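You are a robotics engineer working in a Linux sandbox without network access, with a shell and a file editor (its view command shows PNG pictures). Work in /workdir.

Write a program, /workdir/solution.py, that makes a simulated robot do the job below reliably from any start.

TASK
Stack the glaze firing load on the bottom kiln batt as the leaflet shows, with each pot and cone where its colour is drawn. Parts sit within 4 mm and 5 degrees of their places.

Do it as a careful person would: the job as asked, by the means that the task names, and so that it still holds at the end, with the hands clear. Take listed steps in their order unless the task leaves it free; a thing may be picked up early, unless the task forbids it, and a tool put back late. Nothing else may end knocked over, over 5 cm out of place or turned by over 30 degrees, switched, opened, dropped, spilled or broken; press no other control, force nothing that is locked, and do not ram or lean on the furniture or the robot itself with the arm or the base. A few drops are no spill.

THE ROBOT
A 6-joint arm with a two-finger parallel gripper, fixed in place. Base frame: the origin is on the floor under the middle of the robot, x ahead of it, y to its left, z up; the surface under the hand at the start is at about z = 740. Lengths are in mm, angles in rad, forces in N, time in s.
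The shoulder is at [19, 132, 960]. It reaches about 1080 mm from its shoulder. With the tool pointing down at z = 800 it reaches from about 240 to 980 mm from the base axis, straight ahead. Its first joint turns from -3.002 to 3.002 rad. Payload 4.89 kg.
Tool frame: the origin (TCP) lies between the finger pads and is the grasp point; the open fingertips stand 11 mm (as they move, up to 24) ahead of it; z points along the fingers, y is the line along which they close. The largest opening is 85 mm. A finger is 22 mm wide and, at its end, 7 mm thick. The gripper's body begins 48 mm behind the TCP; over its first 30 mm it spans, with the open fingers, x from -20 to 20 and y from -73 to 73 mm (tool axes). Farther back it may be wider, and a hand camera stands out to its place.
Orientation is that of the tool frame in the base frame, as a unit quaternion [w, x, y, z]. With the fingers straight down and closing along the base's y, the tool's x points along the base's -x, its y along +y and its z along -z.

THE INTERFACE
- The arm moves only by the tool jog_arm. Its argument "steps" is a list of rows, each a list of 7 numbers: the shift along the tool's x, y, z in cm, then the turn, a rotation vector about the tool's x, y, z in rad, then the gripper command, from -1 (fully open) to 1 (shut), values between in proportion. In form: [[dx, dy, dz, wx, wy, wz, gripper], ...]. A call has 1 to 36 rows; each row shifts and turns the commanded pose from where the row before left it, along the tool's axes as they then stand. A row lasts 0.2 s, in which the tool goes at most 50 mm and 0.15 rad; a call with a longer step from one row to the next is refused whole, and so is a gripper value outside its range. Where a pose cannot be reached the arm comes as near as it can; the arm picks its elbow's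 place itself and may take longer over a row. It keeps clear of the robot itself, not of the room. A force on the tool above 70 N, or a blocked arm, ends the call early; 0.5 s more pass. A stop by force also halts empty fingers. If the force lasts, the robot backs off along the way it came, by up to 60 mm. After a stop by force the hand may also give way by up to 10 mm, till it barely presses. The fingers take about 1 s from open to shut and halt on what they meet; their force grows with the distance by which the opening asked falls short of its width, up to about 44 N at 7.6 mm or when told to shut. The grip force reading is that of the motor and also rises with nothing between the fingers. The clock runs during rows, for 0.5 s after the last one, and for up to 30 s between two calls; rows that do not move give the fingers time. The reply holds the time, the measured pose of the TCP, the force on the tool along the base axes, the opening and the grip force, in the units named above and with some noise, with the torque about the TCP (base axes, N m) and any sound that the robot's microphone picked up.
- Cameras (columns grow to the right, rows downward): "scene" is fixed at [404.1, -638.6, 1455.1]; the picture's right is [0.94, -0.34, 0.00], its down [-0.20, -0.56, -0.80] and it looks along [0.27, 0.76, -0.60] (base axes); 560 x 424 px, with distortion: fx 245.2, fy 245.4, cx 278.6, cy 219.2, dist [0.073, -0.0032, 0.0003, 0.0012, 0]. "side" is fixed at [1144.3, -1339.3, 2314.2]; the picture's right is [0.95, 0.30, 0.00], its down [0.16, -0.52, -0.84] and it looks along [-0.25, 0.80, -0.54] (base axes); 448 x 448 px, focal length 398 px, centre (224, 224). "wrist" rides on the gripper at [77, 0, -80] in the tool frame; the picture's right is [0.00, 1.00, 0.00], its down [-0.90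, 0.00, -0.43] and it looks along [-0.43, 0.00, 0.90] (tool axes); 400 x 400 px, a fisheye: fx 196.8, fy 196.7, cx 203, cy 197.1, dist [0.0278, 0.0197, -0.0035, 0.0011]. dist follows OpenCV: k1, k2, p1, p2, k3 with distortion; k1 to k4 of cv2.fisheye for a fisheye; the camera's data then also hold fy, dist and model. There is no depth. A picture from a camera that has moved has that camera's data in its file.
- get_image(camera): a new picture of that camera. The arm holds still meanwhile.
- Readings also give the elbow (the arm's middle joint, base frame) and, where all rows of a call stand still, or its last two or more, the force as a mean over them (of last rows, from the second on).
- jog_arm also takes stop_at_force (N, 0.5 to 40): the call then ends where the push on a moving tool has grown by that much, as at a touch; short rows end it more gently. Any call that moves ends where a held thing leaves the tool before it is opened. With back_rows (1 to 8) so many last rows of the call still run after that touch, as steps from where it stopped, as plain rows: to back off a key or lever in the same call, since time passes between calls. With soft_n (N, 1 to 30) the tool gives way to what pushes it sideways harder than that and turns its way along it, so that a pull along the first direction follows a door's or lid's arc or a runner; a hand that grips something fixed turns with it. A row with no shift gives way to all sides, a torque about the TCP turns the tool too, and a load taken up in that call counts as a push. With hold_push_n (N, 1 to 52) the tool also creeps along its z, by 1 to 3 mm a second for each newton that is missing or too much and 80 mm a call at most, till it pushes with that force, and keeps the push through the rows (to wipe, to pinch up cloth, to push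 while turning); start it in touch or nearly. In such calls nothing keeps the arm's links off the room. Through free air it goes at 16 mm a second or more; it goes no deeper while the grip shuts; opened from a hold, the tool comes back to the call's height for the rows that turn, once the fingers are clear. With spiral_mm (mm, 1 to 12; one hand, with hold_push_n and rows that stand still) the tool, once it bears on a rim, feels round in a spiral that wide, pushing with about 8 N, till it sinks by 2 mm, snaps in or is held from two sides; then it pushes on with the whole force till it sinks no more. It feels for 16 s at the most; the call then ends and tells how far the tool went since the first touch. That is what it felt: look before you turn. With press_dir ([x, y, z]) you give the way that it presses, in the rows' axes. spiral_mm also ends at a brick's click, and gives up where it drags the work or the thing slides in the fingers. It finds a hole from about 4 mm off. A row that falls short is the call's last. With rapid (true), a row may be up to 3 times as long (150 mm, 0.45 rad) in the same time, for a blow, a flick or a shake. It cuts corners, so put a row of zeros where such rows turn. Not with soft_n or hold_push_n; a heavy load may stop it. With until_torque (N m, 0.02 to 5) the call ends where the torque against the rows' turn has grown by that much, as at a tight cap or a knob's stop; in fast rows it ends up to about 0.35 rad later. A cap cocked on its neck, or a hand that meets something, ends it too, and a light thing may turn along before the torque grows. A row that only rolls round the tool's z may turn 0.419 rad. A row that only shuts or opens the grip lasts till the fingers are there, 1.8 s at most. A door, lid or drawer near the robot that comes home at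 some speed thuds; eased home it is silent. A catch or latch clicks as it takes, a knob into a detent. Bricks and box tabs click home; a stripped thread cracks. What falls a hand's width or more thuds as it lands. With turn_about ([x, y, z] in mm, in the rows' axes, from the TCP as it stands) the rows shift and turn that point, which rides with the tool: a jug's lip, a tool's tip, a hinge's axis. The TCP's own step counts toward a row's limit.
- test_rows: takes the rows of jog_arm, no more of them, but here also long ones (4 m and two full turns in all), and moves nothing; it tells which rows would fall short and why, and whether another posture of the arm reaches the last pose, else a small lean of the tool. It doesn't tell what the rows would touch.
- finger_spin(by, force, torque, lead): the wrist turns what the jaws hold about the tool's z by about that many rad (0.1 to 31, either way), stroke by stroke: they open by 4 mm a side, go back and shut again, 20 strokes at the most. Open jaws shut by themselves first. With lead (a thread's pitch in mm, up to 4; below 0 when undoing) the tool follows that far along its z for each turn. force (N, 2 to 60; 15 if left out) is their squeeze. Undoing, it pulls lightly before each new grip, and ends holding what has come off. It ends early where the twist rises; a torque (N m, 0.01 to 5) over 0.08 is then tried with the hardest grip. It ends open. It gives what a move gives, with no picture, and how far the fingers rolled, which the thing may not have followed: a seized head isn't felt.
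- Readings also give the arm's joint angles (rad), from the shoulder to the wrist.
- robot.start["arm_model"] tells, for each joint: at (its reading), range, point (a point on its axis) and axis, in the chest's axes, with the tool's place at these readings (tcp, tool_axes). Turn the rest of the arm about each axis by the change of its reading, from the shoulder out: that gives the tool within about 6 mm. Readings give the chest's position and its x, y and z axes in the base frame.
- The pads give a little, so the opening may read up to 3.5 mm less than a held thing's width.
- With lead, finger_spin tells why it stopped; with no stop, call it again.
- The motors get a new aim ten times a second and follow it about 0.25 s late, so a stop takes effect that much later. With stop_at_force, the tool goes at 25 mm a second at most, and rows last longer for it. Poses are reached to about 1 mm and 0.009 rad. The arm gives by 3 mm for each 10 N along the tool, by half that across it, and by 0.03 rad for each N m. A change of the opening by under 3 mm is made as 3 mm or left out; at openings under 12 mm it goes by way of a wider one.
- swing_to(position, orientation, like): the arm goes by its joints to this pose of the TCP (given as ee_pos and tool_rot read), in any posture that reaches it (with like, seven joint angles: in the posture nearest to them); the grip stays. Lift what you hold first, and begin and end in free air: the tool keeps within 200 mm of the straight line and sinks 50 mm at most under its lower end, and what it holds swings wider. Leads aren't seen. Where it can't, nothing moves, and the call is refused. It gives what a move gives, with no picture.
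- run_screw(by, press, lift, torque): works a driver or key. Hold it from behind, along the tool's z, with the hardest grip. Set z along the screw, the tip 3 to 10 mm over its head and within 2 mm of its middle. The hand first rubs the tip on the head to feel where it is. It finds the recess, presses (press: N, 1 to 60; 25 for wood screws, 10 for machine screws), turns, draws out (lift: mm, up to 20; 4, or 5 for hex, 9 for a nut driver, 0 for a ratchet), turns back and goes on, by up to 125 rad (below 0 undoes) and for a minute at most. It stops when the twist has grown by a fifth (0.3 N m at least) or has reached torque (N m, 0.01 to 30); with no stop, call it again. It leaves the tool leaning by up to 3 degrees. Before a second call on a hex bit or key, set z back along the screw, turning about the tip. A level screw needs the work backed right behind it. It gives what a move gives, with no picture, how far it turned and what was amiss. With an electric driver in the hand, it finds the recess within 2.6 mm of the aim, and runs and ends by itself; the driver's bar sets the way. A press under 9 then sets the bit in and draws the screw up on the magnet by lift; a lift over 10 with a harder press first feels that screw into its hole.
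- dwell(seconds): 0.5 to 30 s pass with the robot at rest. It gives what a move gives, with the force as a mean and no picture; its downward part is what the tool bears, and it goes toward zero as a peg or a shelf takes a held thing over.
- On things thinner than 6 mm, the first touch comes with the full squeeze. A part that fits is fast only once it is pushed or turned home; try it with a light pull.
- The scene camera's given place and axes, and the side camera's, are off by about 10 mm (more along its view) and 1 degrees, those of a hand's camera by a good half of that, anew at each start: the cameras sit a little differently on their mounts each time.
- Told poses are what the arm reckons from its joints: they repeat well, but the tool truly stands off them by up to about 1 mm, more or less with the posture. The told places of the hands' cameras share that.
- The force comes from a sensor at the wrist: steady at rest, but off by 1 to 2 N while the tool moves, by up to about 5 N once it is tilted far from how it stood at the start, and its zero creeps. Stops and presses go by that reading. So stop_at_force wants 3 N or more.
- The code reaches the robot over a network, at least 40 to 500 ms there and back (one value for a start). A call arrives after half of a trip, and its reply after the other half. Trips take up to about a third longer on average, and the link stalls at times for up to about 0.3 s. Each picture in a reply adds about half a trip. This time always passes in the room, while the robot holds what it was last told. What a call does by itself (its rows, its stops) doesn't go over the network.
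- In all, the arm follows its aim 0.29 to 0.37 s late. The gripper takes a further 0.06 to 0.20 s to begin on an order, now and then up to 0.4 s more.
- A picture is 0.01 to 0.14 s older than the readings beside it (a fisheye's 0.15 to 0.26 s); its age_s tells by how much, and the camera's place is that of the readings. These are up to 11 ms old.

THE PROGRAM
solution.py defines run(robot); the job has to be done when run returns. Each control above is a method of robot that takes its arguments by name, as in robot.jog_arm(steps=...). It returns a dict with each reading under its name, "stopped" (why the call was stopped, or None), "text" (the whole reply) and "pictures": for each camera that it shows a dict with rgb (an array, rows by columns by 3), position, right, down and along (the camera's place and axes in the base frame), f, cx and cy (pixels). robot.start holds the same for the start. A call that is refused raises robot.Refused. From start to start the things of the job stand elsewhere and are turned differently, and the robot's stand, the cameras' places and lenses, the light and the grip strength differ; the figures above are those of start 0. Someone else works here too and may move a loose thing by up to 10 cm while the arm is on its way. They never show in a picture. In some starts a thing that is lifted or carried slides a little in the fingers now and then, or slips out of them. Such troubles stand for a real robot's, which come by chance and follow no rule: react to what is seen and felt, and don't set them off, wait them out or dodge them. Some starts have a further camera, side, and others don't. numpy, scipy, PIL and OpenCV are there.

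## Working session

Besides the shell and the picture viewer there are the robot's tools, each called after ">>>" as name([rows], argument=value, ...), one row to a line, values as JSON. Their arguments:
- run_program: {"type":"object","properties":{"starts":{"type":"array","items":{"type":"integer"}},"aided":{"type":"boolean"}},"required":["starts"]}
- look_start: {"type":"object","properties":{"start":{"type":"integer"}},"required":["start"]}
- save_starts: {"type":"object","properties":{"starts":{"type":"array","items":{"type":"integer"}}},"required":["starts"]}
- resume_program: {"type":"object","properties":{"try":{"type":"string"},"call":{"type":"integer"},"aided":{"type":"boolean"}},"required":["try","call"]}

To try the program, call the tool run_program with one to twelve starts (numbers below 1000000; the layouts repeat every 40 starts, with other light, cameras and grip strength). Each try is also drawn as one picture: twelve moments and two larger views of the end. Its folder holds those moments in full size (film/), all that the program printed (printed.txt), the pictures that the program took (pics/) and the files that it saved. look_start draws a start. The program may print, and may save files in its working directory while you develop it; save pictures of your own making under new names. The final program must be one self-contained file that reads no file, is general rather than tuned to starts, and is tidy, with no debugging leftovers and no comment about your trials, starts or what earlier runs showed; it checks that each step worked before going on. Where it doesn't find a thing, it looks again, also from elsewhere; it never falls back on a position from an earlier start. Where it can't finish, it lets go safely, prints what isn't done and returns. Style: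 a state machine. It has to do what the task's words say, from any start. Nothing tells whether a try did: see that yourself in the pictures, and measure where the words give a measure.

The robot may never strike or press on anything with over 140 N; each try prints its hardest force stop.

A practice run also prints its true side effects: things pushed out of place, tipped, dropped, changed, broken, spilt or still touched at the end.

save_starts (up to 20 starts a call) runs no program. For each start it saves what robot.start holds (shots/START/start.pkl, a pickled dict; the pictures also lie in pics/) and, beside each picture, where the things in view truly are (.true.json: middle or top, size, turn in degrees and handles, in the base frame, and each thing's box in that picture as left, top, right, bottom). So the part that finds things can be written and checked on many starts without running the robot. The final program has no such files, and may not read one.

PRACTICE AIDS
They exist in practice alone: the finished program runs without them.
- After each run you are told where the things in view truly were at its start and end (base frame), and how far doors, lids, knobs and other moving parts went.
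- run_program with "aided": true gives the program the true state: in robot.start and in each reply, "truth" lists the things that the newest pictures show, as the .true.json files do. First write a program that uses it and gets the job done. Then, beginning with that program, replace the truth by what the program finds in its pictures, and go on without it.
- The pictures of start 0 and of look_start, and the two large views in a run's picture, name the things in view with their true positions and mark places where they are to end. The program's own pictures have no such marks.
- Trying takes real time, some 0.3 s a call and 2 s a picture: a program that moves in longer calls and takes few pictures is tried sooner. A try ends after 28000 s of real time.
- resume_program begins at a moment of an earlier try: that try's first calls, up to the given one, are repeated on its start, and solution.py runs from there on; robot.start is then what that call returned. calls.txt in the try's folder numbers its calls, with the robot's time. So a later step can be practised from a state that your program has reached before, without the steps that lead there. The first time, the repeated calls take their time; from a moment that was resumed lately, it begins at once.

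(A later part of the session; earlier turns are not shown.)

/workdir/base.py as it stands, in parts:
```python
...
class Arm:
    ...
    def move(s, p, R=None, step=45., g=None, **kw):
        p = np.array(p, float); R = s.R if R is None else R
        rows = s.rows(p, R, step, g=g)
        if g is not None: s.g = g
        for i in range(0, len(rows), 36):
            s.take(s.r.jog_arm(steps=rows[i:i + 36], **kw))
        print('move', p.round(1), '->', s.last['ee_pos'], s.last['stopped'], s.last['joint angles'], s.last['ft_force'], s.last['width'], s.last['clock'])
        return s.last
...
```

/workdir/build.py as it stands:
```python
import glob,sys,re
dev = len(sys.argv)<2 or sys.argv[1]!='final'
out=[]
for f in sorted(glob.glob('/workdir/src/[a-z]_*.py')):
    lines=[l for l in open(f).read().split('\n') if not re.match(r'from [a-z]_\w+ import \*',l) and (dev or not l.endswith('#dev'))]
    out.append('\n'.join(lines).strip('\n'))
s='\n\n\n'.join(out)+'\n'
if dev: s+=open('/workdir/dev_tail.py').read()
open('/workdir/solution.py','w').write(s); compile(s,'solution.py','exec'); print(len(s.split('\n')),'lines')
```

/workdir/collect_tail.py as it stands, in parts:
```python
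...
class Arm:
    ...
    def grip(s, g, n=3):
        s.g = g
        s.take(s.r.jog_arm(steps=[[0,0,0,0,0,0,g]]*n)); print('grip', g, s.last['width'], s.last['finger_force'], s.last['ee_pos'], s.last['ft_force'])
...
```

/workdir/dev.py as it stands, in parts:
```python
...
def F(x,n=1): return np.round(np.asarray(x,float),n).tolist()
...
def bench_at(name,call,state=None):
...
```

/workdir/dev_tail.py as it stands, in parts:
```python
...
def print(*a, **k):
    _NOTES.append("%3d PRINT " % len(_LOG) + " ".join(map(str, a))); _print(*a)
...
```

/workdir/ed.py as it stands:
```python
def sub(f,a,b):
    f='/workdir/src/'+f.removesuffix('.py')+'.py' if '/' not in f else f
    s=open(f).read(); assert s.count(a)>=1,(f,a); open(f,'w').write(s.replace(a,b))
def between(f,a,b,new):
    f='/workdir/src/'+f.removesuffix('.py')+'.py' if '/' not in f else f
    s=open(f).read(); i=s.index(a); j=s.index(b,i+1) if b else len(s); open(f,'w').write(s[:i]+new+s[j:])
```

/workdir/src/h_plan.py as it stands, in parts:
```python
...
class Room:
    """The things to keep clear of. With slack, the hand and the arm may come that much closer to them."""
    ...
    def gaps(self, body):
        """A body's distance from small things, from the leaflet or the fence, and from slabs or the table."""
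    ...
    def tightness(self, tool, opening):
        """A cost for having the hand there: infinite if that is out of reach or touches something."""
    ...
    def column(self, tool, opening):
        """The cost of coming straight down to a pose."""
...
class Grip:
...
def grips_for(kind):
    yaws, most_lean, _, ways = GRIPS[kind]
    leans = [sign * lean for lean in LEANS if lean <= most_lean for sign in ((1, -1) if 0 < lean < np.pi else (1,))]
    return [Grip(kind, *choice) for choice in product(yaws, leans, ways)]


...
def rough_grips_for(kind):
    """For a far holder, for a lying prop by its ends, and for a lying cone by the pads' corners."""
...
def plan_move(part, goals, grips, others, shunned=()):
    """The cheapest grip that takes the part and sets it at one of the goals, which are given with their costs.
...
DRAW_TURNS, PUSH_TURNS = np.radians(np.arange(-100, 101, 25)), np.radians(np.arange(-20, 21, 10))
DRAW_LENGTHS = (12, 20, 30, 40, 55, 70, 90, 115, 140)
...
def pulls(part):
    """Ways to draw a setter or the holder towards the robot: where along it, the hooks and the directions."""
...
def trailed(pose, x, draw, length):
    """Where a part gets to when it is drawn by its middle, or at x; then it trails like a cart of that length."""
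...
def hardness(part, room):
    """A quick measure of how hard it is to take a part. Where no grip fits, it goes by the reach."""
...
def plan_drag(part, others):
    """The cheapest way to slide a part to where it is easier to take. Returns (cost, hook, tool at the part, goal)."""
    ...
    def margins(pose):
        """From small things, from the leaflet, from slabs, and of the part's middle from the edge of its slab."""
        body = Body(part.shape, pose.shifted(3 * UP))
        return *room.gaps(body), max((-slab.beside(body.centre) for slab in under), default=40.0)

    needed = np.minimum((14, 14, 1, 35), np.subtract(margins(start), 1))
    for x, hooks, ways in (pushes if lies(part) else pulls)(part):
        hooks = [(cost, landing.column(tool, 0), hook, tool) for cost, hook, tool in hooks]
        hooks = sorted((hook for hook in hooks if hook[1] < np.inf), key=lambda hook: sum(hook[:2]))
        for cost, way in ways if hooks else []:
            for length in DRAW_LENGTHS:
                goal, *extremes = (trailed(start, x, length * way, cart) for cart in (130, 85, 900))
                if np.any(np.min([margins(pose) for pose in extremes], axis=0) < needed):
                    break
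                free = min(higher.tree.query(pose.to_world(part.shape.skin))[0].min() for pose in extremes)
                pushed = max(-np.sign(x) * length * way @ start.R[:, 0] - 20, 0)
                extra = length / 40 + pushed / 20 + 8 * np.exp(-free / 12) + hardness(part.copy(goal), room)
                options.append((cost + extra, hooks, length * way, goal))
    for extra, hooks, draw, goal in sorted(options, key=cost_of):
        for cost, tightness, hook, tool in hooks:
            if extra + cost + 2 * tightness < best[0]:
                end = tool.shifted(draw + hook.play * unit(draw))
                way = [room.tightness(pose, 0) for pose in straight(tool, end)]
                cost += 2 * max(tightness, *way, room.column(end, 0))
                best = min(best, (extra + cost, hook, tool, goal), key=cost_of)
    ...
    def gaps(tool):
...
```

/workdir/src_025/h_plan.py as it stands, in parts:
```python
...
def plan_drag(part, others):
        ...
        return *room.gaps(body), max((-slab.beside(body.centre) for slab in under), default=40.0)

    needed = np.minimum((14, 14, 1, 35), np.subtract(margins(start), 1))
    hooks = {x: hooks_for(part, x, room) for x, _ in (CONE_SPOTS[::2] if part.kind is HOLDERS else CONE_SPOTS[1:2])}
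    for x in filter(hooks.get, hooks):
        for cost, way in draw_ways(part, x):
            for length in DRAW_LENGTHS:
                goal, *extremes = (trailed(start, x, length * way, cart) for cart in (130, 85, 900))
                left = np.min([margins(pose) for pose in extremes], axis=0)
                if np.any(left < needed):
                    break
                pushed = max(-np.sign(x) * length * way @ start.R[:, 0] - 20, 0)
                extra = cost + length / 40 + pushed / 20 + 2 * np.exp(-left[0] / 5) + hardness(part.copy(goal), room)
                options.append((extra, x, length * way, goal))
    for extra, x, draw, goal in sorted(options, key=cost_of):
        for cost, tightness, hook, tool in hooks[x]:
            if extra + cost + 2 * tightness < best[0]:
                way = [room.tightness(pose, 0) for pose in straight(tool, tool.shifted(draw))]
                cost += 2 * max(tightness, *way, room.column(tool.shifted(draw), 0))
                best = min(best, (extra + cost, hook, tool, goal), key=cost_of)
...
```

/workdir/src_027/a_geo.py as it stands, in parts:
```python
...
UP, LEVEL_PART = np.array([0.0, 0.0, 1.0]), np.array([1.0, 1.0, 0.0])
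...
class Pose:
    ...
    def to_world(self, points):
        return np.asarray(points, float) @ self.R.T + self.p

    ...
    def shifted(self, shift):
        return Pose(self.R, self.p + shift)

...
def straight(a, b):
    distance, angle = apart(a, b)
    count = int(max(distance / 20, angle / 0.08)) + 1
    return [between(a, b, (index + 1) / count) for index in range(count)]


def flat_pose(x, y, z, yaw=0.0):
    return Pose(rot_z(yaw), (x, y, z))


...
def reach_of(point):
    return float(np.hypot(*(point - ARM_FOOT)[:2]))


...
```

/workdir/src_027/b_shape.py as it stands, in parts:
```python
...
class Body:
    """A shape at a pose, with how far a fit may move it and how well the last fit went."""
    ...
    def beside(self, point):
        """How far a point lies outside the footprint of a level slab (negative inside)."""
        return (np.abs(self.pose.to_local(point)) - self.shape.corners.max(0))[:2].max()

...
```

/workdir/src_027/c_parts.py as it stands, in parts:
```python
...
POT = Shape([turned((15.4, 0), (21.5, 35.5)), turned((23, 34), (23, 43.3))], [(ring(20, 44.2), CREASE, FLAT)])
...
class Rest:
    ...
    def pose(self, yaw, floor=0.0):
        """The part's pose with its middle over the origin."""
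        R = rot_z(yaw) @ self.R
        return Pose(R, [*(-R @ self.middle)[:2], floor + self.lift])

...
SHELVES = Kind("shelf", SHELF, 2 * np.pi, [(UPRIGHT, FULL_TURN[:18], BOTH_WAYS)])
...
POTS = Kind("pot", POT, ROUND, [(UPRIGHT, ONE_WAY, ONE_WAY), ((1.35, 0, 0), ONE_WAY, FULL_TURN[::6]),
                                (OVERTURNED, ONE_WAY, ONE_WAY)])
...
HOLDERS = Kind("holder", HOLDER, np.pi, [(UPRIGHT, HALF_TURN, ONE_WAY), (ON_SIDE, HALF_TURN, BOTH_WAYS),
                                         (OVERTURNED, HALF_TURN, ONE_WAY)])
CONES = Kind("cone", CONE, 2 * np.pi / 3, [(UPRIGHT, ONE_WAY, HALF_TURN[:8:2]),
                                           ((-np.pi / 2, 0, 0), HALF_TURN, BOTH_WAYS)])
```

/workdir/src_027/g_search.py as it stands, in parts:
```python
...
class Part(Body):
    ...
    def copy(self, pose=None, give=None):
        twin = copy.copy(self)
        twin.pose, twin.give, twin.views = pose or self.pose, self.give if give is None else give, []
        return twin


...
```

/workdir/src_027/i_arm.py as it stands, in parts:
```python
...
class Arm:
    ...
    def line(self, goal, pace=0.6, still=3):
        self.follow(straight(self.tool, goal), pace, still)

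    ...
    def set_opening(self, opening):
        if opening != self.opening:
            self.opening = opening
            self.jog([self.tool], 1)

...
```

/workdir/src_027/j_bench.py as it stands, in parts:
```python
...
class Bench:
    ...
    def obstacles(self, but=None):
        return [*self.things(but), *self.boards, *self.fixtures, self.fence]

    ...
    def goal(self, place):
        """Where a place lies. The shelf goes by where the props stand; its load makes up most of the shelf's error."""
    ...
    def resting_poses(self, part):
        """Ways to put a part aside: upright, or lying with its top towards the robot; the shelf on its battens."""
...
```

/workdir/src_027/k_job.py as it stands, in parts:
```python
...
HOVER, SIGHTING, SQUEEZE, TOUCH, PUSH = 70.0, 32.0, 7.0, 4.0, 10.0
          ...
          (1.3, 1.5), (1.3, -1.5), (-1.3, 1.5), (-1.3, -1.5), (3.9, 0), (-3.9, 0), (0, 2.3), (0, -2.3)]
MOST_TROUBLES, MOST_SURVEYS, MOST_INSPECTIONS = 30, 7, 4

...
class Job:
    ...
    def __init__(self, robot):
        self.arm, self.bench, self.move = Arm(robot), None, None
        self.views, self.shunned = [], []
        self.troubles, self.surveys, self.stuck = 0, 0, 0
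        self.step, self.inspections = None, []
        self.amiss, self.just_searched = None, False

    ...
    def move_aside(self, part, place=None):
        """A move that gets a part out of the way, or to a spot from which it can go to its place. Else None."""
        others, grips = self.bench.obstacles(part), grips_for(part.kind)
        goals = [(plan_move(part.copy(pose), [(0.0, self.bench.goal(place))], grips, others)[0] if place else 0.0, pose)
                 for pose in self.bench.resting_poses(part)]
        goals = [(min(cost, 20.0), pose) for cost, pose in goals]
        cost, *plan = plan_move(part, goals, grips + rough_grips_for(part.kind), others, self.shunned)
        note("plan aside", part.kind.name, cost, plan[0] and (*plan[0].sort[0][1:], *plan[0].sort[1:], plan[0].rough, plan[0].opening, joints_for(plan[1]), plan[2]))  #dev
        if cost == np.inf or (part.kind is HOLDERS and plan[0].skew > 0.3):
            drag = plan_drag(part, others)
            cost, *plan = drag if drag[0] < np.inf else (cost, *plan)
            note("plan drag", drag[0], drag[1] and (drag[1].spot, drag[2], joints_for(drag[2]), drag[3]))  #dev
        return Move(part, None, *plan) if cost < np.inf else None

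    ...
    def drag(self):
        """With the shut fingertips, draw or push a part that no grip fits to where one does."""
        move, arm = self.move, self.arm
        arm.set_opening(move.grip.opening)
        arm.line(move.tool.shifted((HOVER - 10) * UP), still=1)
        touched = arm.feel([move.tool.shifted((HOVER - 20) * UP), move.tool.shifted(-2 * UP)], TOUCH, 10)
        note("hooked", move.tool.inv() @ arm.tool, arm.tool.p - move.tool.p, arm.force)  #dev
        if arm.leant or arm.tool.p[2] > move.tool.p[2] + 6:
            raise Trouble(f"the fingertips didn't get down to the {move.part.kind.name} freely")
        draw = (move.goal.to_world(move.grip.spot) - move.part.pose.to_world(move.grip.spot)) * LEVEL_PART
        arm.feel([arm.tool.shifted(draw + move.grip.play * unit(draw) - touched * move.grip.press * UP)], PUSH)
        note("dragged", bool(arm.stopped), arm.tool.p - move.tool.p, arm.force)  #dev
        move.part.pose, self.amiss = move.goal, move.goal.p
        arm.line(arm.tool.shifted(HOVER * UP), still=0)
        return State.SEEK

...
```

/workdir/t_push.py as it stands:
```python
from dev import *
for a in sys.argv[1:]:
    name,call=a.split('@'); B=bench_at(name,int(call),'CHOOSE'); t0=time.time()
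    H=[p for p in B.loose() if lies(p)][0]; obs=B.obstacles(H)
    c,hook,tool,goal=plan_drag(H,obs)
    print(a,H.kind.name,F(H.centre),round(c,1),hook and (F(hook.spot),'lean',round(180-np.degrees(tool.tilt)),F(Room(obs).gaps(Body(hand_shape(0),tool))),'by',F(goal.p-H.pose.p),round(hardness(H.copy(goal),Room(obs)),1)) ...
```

```bash
cd /workdir; export OMP_NUM_THREADS=1 OPENBLAS_NUM_THREADS=1; cat > t_opt.py <<'E'
from dev import *
name,call=sys.argv[1].split('@'); B=bench_at(name,int(call),'CHOOSE'); part=next(p for p in B.parts if p.kind is HOLDERS); others=B.obstacles(part)
room=Room(others); foot=part.pose.p[2]; start=flat_pose(*part.pose.p[:2],749,part.pose.yaw)
under = [slab for slab in room.slabs if slab.beside(part.centre) < 30 and abs(slab.top - foot) < 6]
higher=Room([one for one in others if one.top > foot + 5])
def margins(pose):
    body = Body(part.shape, pose.shifted(3 * UP))
    return *room.gaps(body), max((-slab.beside(body.centre) for slab in under), default=40.0)
print('start',F(margins(start)))
needed = np.minimum((14, 14, 1, 35), np.subtract(margins(start), 1))
for x,hooks,ways in pulls(part):
    hooks = [(cost, room.column(tool, 0), hook, tool) for cost, hook, tool in hooks]
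    hooks = sorted((hook for hook in hooks if hook[1] < np.inf), key=lambda hook: sum(hook[:2]))
    print('x',x,len(hooks),[F(h[:2]) for h in hooks[:3]])
    for (cost,way),turn in zip(ways,np.degrees(DRAW_TURNS)):
        for length in DRAW_LENGTHS:
            goal,*ex=(trailed(start,x,length*way,c) for c in(130,85,900))
            m=np.min([margins(p) for p in ex],axis=0)
            if np.any(m<needed): print('   ',round(turn),length,'barred',F(m)); break
            free=min(higher.tree.query(p.to_world(part.shape.skin))[0].min() for p in ex)
            best=np.inf
            for c,t,hook,tool in hooks[:12]:
                end=tool.shifted(length*way+3*way); w=[room.tightness(p,0) for p in straight(tool,end)]
                best=min(best,c+2*max(t,*w,room.column(end,0)))
            print('   ',round(turn),length,F(goal.p[:2],0),round(np.degrees(goal.yaw)),'reach',round(reach_of(goal.p)),'free',round(free),'hard',round(hardness(part.copy(goal),room),1),'hook',round(best,1))
E
python t_opt.py 027_start2156@214
```

```text
start [40.0, 40.0, 3.0, 35.1]
x -36.0 116 [[0.1, 0.7], [0.0, 0.9], [0.3, 0.7]]
    -100 12 [982.0, 322.0] 124 reach 977 free 27 hard 50.3 hook 2.1
    -100 20 [980.0, 329.0] 125 reach 978 free 23 hard 50.5 hook 2.5
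    -100 30 [978.0, 339.0] 127 reach 979 free 19 hard 50.9 hook 3.2
    -100 40 [976.0, 348.0] 130 reach 980 free 14 hard 51.2 hook 4.1
    -100 55 barred [12.0, 40.0, 3.0, 40.8]
    -75 12 [979.0, 321.0] 121 reach 973 free 27 hard 49.0 hook 1.6
    -75 20 [974.0, 328.0] 121 reach 971 free 23 hard 48.5 hook 1.6
    -75 30 [969.0, 337.0] 121 reach 969 free 18 hard 47.8 hook 1.6
    -75 40 [964.0, 345.0] 121 reach 968 free 13 hard 47.2 hook 1.6
    -75 55 [956.0, 358.0] 121 reach 965 free 5 hard 46.3 hook 1.6
    -75 70 barred [15.0, 40.0, -2.3, 70.0]
    -50 12 [976.0, 318.0] 119 reach 970 free 23 hard 47.9 hook 1.6
    -50 20 [970.0, 323.0] 117 reach 966 free 17 hard 46.7 hook 1.6
    -50 30 [963.0, 329.0] 115 reach 961 free 9 hard 45.2 hook 1.6
    -50 40 barred [12.0, 40.0, 1.2, 59.5]
    -25 12 [975.0, 314.0] 117 reach 968 free 22 hard 47.2 hook 1.7
    -25 20 [969.0, 316.0] 114 reach 962 free 14 hard 45.4 hook 1.7
    -25 30 [961.0, 318.0] 110 reach 956 free 5 hard 43.3 hook 1.7
    -25 40 barred [16.5, 40.0, -4.4, 58.9]
    0 12 [976.0, 309.0] 116 reach 967 free 22 hard 47.0 hook 1.7
    0 20 [970.0, 308.0] 113 reach 961 free 15 hard 45.0 hook 1.7
    0 30 [963.0, 306.0] 108 reach 954 free 6 hard 42.6 hook 1.7
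    0 40 barred [9.7, 40.0, -3.1, 41.7]
    25 12 [979.0, 305.0] 116 reach 968 free 24 hard 47.3 hook 1.7
    25 20 [975.0, 300.0] 113 reach 963 free 19 hard 45.5 hook 1.7
    25 30 barred [18.6, 40.0, 3.0, 32.6]
    50 12 [982.0, 301.0] 117 reach 970 free 28 hard 48.1 hook 1.7
    50 20 barred [30.6, 40.0, 3.0, 33.5]
    75 12 barred [40.0, 40.0, 3.0, 33.1]
    100 12 barred [40.0, 40.0, 3.0, 29.7]
x 36.0 168 [[0.1, 0.5], [0.2, 0.4], [0.3, 0.3]]
    -100 12 [982.0, 322.0] 119 reach 976 free 31 hard 50.1 hook 1.3
    -100 20 [980.0, 330.0] 118 reach 977 free 29 hard 50.3 hook 1.7
    -100 30 [977.0, 339.0] 117 reach 978 free 28 hard 50.6 hook 2.0
    -100 40 [974.0, 349.0] 116 reach 979 free 26 hard 50.9 hook 2.6
    -100 55 [971.0, 363.0] 114 reach 980 free 24 hard 51.5 hook 3.4
    -100 70 [967.0, 377.0] 113 reach 983 free 22 hard 52.2 hook inf
    -100 90 [963.0, 397.0] 111 reach 986 free 19 hard 53.3 hook inf
    -100 115 [957.0, 421.0] 110 reach 991 free 15 hard 54.9 hook inf
    -100 140 [951.0, 445.0] 108 reach 996 free 21 hard 56.8 hook inf
    -75 12 [978.0, 321.0] 122 reach 972 free 26 hard 48.8 hook 1.0
    -75 20 [973.0, 327.0] 122 reach 970 free 21 hard 48.1 hook 1.2
    -75 30 [968.0, 336.0] 122 reach 968 free 16 hard 47.3 hook 1.7
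    -75 40 barred [11.5, 40.0, 3.0, 56.7]
    -50 12 [976.0, 318.0] 124 reach 969 free 22 hard 47.7 hook 1.0
    -50 20 [969.0, 322.0] 125 reach 965 free 15 hard 46.3 hook 1.0
    -50 30 [962.0, 328.0] 127 reach 959 free 6 hard 44.5 hook 1.7
    -50 40 barred [14.2, 40.0, -2.7, 64.0]
    -25 12 [975.0, 313.0] 125 reach 967 free 20 hard 47.1 hook 1.0
    -25 20 [968.0, 315.0] 128 reach 961 free 12 hard 45.1 hook 1.3
    -25 30 [960.0, 317.0] 131 reach 954 free 2 hard 42.7 hook 6.5
    -25 40 barred [13.0, 40.0, -5.0, 56.1]
    0 12 [976.0, 309.0] 126 reach 967 free 20 hard 46.9 hook 1.1
    0 20 [970.0, 307.0] 130 reach 961 free 13 hard 44.9 hook 1.5
    0 30 barred [12.0, 40.0, 3.0, 42.1]
    25 12 [979.0, 304.0] 126 reach 968 free 23 hard 47.4 hook 1.1
    25 20 [975.0, 300.0] 130 reach 963 free 17 hard 45.7 hook 1.3
    25 30 barred [12.9, 40.0, 3.0, 31.0]
    50 12 [983.0, 301.0] 125 reach 971 free 28 hard 48.3 hook 1.0
    50 20 barred [40.0, 40.0, 3.0, 33.0]
    75 12 barred [40.0, 40.0, 3.0, 32.3]
    100 12 barred [40.0, 40.0, 3.0, 29.2]
```

```bash
cd /workdir; export OMP_NUM_THREADS=1 OPENBLAS_NUM_THREADS=1; cat > t_seq.py <<'E'
from dev import *
import h_plan
for a in sys.argv[1:]:
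    name,call=a.split('@')
    try: B=bench_at(name,int(call),'CHOOSE')
    except Exception as e: print(a,'no state',e); continue
    H=next(p for p in B.parts if p.kind is HOLDERS); obs=B.obstacles(H); t0=time.time(); out=[]
    high=Room([o for o in obs if o.top>H.pose.p[2]+5 and o.top<900])
    place=next(p for p in B.places if p.kind is HOLDERS)
    pots=[Body(POT,B.goal(p)) for p in B.places if p.kind is POTS and p.base is SHELVES and not p.part]
    for i in range(6):
        if i:
            c2=h_plan.plan_move(H,[(0.0,B.goal(place))],grips_for(HOLDERS),obs+pots)[0]
            if c2<=4: out.append('direct %.1f'%c2); break
        goal0=[(0.0,p) for p in B.resting_poses(H)]
        c2,g,_,_=h_plan.plan_move(H,goal0,grips_for(HOLDERS)+rough_grips_for(HOLDERS),obs)
        out.append('%.1f/%s'%(c2,g and round(np.degrees(g.skew))))
        if c2<np.inf and g.skew<=0.3: break
        c,hook,tool,goal=h_plan.plan_drag(H,obs)
        if hook is None: out.append('NONE'); break
        fr=high.tree.query(goal.to_world(H.shape.skin))[0].min()
        d=np.linalg.norm((goal.p-H.pose.p)[:2]); H.pose=goal
        out.append('[%.0fmm free%.0f c%.1f]'%(d,fr,c))
    print(a,int(name.split('start')[1])%40,' '.join(out),round(time.time()-t0),flush=True)
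E
timeout 575 python t_seq.py $(cat drags.txt | grep -v "^022\|^026")
```

```text
017_start123@320 3 5.3/38 [30mm free42 c4.8] direct 1.8 11
017_start128@286 8 inf/None [103mm free41 c8.2] direct 1.3 3
017_start129@253 9 7.9/38 [23mm free36 c4.8] direct 4.0 6
017_start131@279 11 inf/None [108mm free56 c6.2] direct 1.6 9
018_start1003@202 3 5.3/38 [30mm free42 c4.8] direct 1.9 10
018_start1008@200 8 inf/None [103mm free41 c7.9] direct 1.3 4
018_start1015@193 15 6.8/38 [29mm free27 c4.3] direct 3.4 9
018_start1018@196 18 inf/None [40mm free36 c8.3] 3.5/0 4
018_start1021@194 21 inf/None [137mm free41 c11.8] 3.8/0 4
018_start1026@206 26 inf/None [86mm free29 c47.3] 6.8/15 7
018_start1036@216 36 inf/None [15mm free27 c48.2] inf/None [14mm free20 c44.3] 5.6/28 [9mm free16 c41.7] 5.6/28 [10mm free12 c41.2] 5.5/15 27
019_start1042@195 2 5.4/38 [10mm free31 c4.9] 4.1/0 14
019_start1043@213 3 5.3/38 [30mm free43 c4.7] direct 2.0 13
019_start1055@197 15 6.9/38 [29mm free27 c4.4] direct 3.5 11
020_start1083@196 3 5.3/38 [30mm free42 c4.8] direct 1.8 11
020_start1088@192 8 inf/None [103mm free40 c7.6] direct 1.2 4
020_start1089@219 9 7.7/38 [23mm free36 c4.7] direct 3.9 6
020_start1095@191 15 6.8/38 [33mm free27 c4.2] direct 3.3 9
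020_start1101@195 21 inf/None [137mm free41 c12.2] 3.9/0 5
020_start1106@199 26 inf/None [86mm free29 c48.3] 7.2/15 7
021_start1128@210 8 inf/None [103mm free41 c8.1] direct 1.3 3
021_start1131@197 11 inf/None [108mm free56 c6.2] direct 1.7 6
021_start1138@199 18 inf/None [40mm free36 c7.9] 3.3/0 4
021_start1141@195 21 inf/None [137mm free41 c12.1] 3.9/0 5
021_start1146@197 26 inf/None [86mm free28 c47.2] 6.8/15 6
021_start1155@197 35 5.7/28 [25mm free8 c11.9] 4.1/15 7
021_start1156@196 36 inf/None [15mm free27 c49.2] inf/None [14mm free20 c45.1] 5.8/28 [9mm free16 c42.5] 5.7/28 [10mm free12 c42.0] 5.5/15 19
021_start1186@205 26 inf/None [86mm free28 c47.3] 6.8/15 5
023_start1168@205 8 inf/None [103mm free41 c7.7] direct 1.3 3
023_start1169@202 9 7.4/38 [23mm free36 c4.6] direct 3.9 4
023_start1178@216 18 inf/None [40mm free36 c8.1] 3.3/0 4
023_start1181@212 21 inf/None [137mm free41 c13.1] 4.1/0 4
023_start1185@211 25 8.4/38 [35mm free38 c4.3] direct 2.6 7
023_start1226@198 26 inf/None [86mm free28 c47.9] 7.1/15 6
023_start1266@206 26 inf/None [86mm free28 c47.3] 6.8/15 8
025_start2015@215 15 6.8/38 [33mm free27 c4.3] direct 3.5 9
025_start2025@200 25 8.5/38 [35mm free38 c4.4] direct 2.7 7
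025_start2042@200 2 5.4/38 [10mm free31 c4.8] 4.0/0 10
025_start2049@206 9 7.5/38 [23mm free36 c4.6] direct 3.9 6
025_start2059@197 19 5.1/28 [27mm free34 c2.3] direct 1.4 11
027_start2129@228 9 7.7/38 [23mm free36 c4.7] direct 3.9 6
027_start2139@220 19 5.1/28 [27mm free34 c2.3] direct 1.4 10
027_start2156@214 36 inf/None [15mm free24 c49.6] inf/None [15mm free20 c45.2] 6.0/38 [9mm free16 c42.7] 5.7/28 [10mm free12 c42.1] 5.4/15 27
```

```bash
cd /workdir; export OMP_NUM_THREADS=1 OPENBLAS_NUM_THREADS=1; python t_opt.py 021_start1155@197 | grep -v "hook inf"; python - <<'E'
from dev import *
B=bench_at('021_start1155',197,'CHOOSE')
for p in B.parts:
    if p.kind in(CONES,HOLDERS): print(p.kind.name,p.colour,F(p.pose.p),round(np.degrees(p.pose.yaw)))
for b in B.boards: print('board',F(b.pose.p),round(np.degrees(b.pose.yaw)),b.shape.radius)
for b in B.fixtures: print('fix',F(b.pose.p),round(np.degrees(b.pose.yaw)))
E
ls runs | grep -E "^02[3-7]" | while read r; do s=${r#*start}; [ $((s%40)) = 35 ] && echo $r; done
```

```text
start [16.8, 40.0, 3.0, 48.3]
x -36.0 137 [[0.3, 0.1], [0.1, 0.2], [0.2, 0.2]]
    -100 12 barred [13.2, 40.0, 3.0, 50.7]
    -75 12 barred [13.9, 40.0, 3.0, 55.2]
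    -50 12 barred [9.4, 40.0, 3.0, 56.7]
    -25 12 barred [9.1, 40.0, 3.0, 56.7]
    0 12 barred [13.8, 40.0, 3.0, 55.3]
    25 12 [928.0, 347.0] 118 reach 935 free 9 hard 36.3 hook 0.5
    25 20 [924.0, 342.0] 115 reach 930 free 4 hard 34.5 hook 0.5
    25 30 barred [20.3, 40.0, -2.6, 58.8]
    50 12 [932.0, 344.0] 119 reach 937 free 13 hard 37.1 hook 0.5
    50 20 [931.0, 337.0] 117 reach 934 free 11 hard 35.8 hook 0.5
    50 30 [929.0, 328.0] 114 reach 929 free 8 hard 34.3 hook 0.5
    50 40 [927.0, 320.0] 111 reach 924 free 5 hard 32.7 hook 0.6
    50 55 barred [8.2, 40.0, 1.3, 32.4]
    75 12 [936.0, 342.0] 121 reach 941 free 18 hard 38.2 hook 0.4
    75 20 [938.0, 335.0] 120 reach 939 free 19 hard 37.8 hook 0.5
    75 30 [940.0, 325.0] 118 reach 938 free 20 hard 37.3 hook 0.5
    75 40 [941.0, 316.0] 116 reach 936 free 22 hard 36.7 hook 0.5
    75 55 barred [24.8, 40.0, 3.0, 29.1]
    100 12 [940.0, 343.0] 123 reach 945 free 22 hard 39.5 hook 0.4
    100 20 [944.0, 336.0] 123 reach 946 free 27 hard 40.0 hook 0.4
    100 30 barred [40.0, 40.0, 3.0, 32.6]
x 36.0 115 [[0.1, 0.4], [0.5, 0.2], [0.4, 0.4]]
    -100 12 [930.0, 365.0] 122 reach 943 free 13 hard 39.1 hook 1.4
    -100 20 [928.0, 372.0] 121 reach 944 free 11 hard 39.3 hook 1.6
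    -100 30 [924.0, 381.0] 120 reach 945 free 9 hard 39.6 hook 1.6
    -100 40 [921.0, 391.0] 118 reach 946 free 6 hard 39.9 hook 2.6
    -100 55 barred [11.2, 40.0, 2.0, 62.9]
    -75 12 barred [12.7, 40.0, 3.0, 55.6]
    -50 12 barred [7.9, 40.0, 3.0, 57.2]
    -25 12 barred [10.2, 40.0, 3.0, 57.2]
    0 12 [926.0, 350.0] 129 reach 934 free 5 hard 35.9 hook 3.2
    0 20 barred [13.8, 40.0, -2.6, 60.4]
    25 12 [929.0, 346.0] 129 reach 935 free 8 hard 36.4 hook 1.4
    25 20 [925.0, 342.0] 132 reach 930 free 3 hard 34.7 hook 1.5
    25 30 barred [19.6, 40.0, -3.6, 58.7]
    50 12 [933.0, 343.0] 128 reach 938 free 13 hard 37.3 hook 1.2
    50 20 [932.0, 337.0] 131 reach 935 free 10 hard 36.3 hook 1.4
    50 30 [931.0, 329.0] 134 reach 931 free 8 hard 4.5 hook 2.1
    50 40 barred [11.7, 40.0, 3.0, 45.4]
    75 12 [937.0, 342.0] 126 reach 941 free 18 hard 38.5 hook 1.0
    75 20 [939.0, 335.0] 127 reach 941 free 19 hard 38.3 hook 1.0
    75 30 [942.0, 326.0] 130 reach 940 free 21 hard 38.0 hook 1.0
    75 40 barred [31.4, 40.0, 3.0, 35.0]
    100 12 [941.0, 344.0] 123 reach 945 free 23 hard 39.7 hook 0.9
    100 20 [945.0, 337.0] 123 reach 947 free 28 hard 40.3 hook 0.9
    100 30 barred [40.0, 40.0, 3.0, 31.3]
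holder terracotta [933.9, 353.5, 749.0] 123
cone red [864.4, 455.3, 749.0] 95
cone white [862.5, 334.9, 749.0] -31
cone grey [863.3, 394.9, 749.0] -28
board [789.9, -181.2, 740.0] 90 201.68601835526428
board [823.6, 395.1, 740.0] 90 201.68601835526428
fix [748.2, 395.7, 769.1] 90
fix [863.4, 395.0, 749.0] 89
024_start2035
```

```bash
cd /workdir; export OMP_NUM_THREADS=1 OPENBLAS_NUM_THREADS=1; python - <<'E'
from ed import *
sub('h_plan','''        """From small things, from the leaflet, from slabs, and of the part's middle from the edge of its slab."""
        body = Body(part.shape, pose.shifted(3 * UP))
        return *room.gaps(body), max((-slab.beside(body.centre) for slab in under), default=40.0)

    needed = np.minimum((14, 14, 1, 35), np.subtract(margins(start), 1))''','''        """From all that stands higher, from small things, the leaflet and slabs, and of its middle from an edge."""
        body = Body(part.shape, pose.shifted(3 * UP))
        return (higher.tree.query(pose.to_world(part.shape.skin))[0].min(), *room.gaps(body),
                max((-slab.beside(body.centre) for slab in under), default=40.0))

    needed = np.minimum((6, 14, 14, 1, 35), np.subtract(margins(start), 1))''')
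sub('h_plan','''                if np.any(np.min([margins(pose) for pose in extremes], axis=0) < needed):
                    break
                free = min(higher.tree.query(pose.to_world(part.shape.skin))[0].min() for pose in extremes)
''','''                left = np.min([margins(pose) for pose in extremes], axis=0)
                if np.any(left < needed):
                    break
''')
sub('h_plan','8 * np.exp(-free / 12)','8 * np.exp(-left[0] / 12)')
sub('k_job','MOST_TROUBLES, MOST_SURVEYS, MOST_INSPECTIONS = 30, 7, 4','MOST_TROUBLES, MOST_SURVEYS, MOST_INSPECTIONS, MOST_DRAGS = 30, 7, 4, 6')
sub('k_job','self.troubles, self.surveys, self.stuck = 0, 0, 0','self.troubles, self.surveys, self.stuck, self.drags = 0, 0, 0, 0')
sub('k_job','(part.kind is HOLDERS and plan[0].skew > 0.3):','(part.kind is HOLDERS and plan[0].skew > 0.3 and self.drags < MOST_DRAGS):')
sub('k_job','''        move, arm = self.move, self.arm
        arm.set_opening(move.grip.opening)
        arm.line(move.tool.shifted((HOVER - 10) * UP), still=1)
        touched''','''        move, arm = self.move, self.arm
        self.drags += 1
        arm.set_opening(move.grip.opening)
        arm.line(move.tool.shifted((HOVER - 10) * UP), still=1)
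        touched''')
E
timeout 500 python t_seq.py 027_start2156@214 021_start1155@197 023_start1226@198 025_start2015@215 023_start1181@212 023_start1178@216; python t_push.py 027_start2129@228 2>&1 | tail -3; python build.py; python lint.py | grep -v "method Job"
```

```text
027_start2156@214 36 inf/None [15mm free24 c49.6] inf/None [15mm free20 c45.2] 6.0/38 [9mm free16 c42.7] 5.7/28 [10mm free12 c42.1] 5.4/15 29
021_start1155@197 35 5.7/28 [25mm free8 c11.9] 4.1/15 10
023_start1226@198 26 inf/None [86mm free28 c47.9] 7.1/15 7
025_start2015@215 15 6.8/38 [33mm free27 c4.3] direct 3.5 11
023_start1181@212 21 inf/None [137mm free41 c13.1] 4.1/0 5
023_start1178@216 18 inf/None [40mm free36 c8.1] 3.3/0 5
    H=[p for p in B.loose() if lies(p)][0]; obs=B.obstacles(H)
      ~~~~~~~~~~~~~~~~~~~~~~~~~~~~~~~~~^^^
IndexError: list index out of range
2589 lines
1890 125 note("found", part.colour, part.kind.name, part.pose, part.score, part
1909 122 note("candidates", colour, kind.name, *[(p.pose, p.support, p.match) f
2064 226 note("in hand", seen.give is FIRM, view.tool.to_local(seen.centre) - m
2101 129 note("plates", plates[0].pose, plates[1].pose, leaflet.pose, plates[0]
2115 183 note("plates", plates[0].pose, plates[1].pose, self.bench.leaflet.pose
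2248 130 note("plan", place, part.pose, cost, plan[0] and (*plan[0].sort[0][1:]
2261 171 note("plan aside", part.kind.name, cost, plan[0] and (*plan[0].sort[0]
2284 137 note("locate", seen.centre - part.centre, seen.support, seen.match, se
2554 193 return dict(parts=[(p.kind.name, p.colour, P(p.pose), p.held, next((i 
2555 141 leaflet=P(b.leaflet.pose), boards=[P(x.pose) for x in b.boards], fixtu
2556 174 mount=P(c.told_mount), error=c.error, cast=c.cast, move=m and dict(goa
2566 134 cv2.circle(im, tuple((p * 16).round().astype(int)), 12, [(0, 0, 255), 
unused global run
unused global run
undefined set()
```

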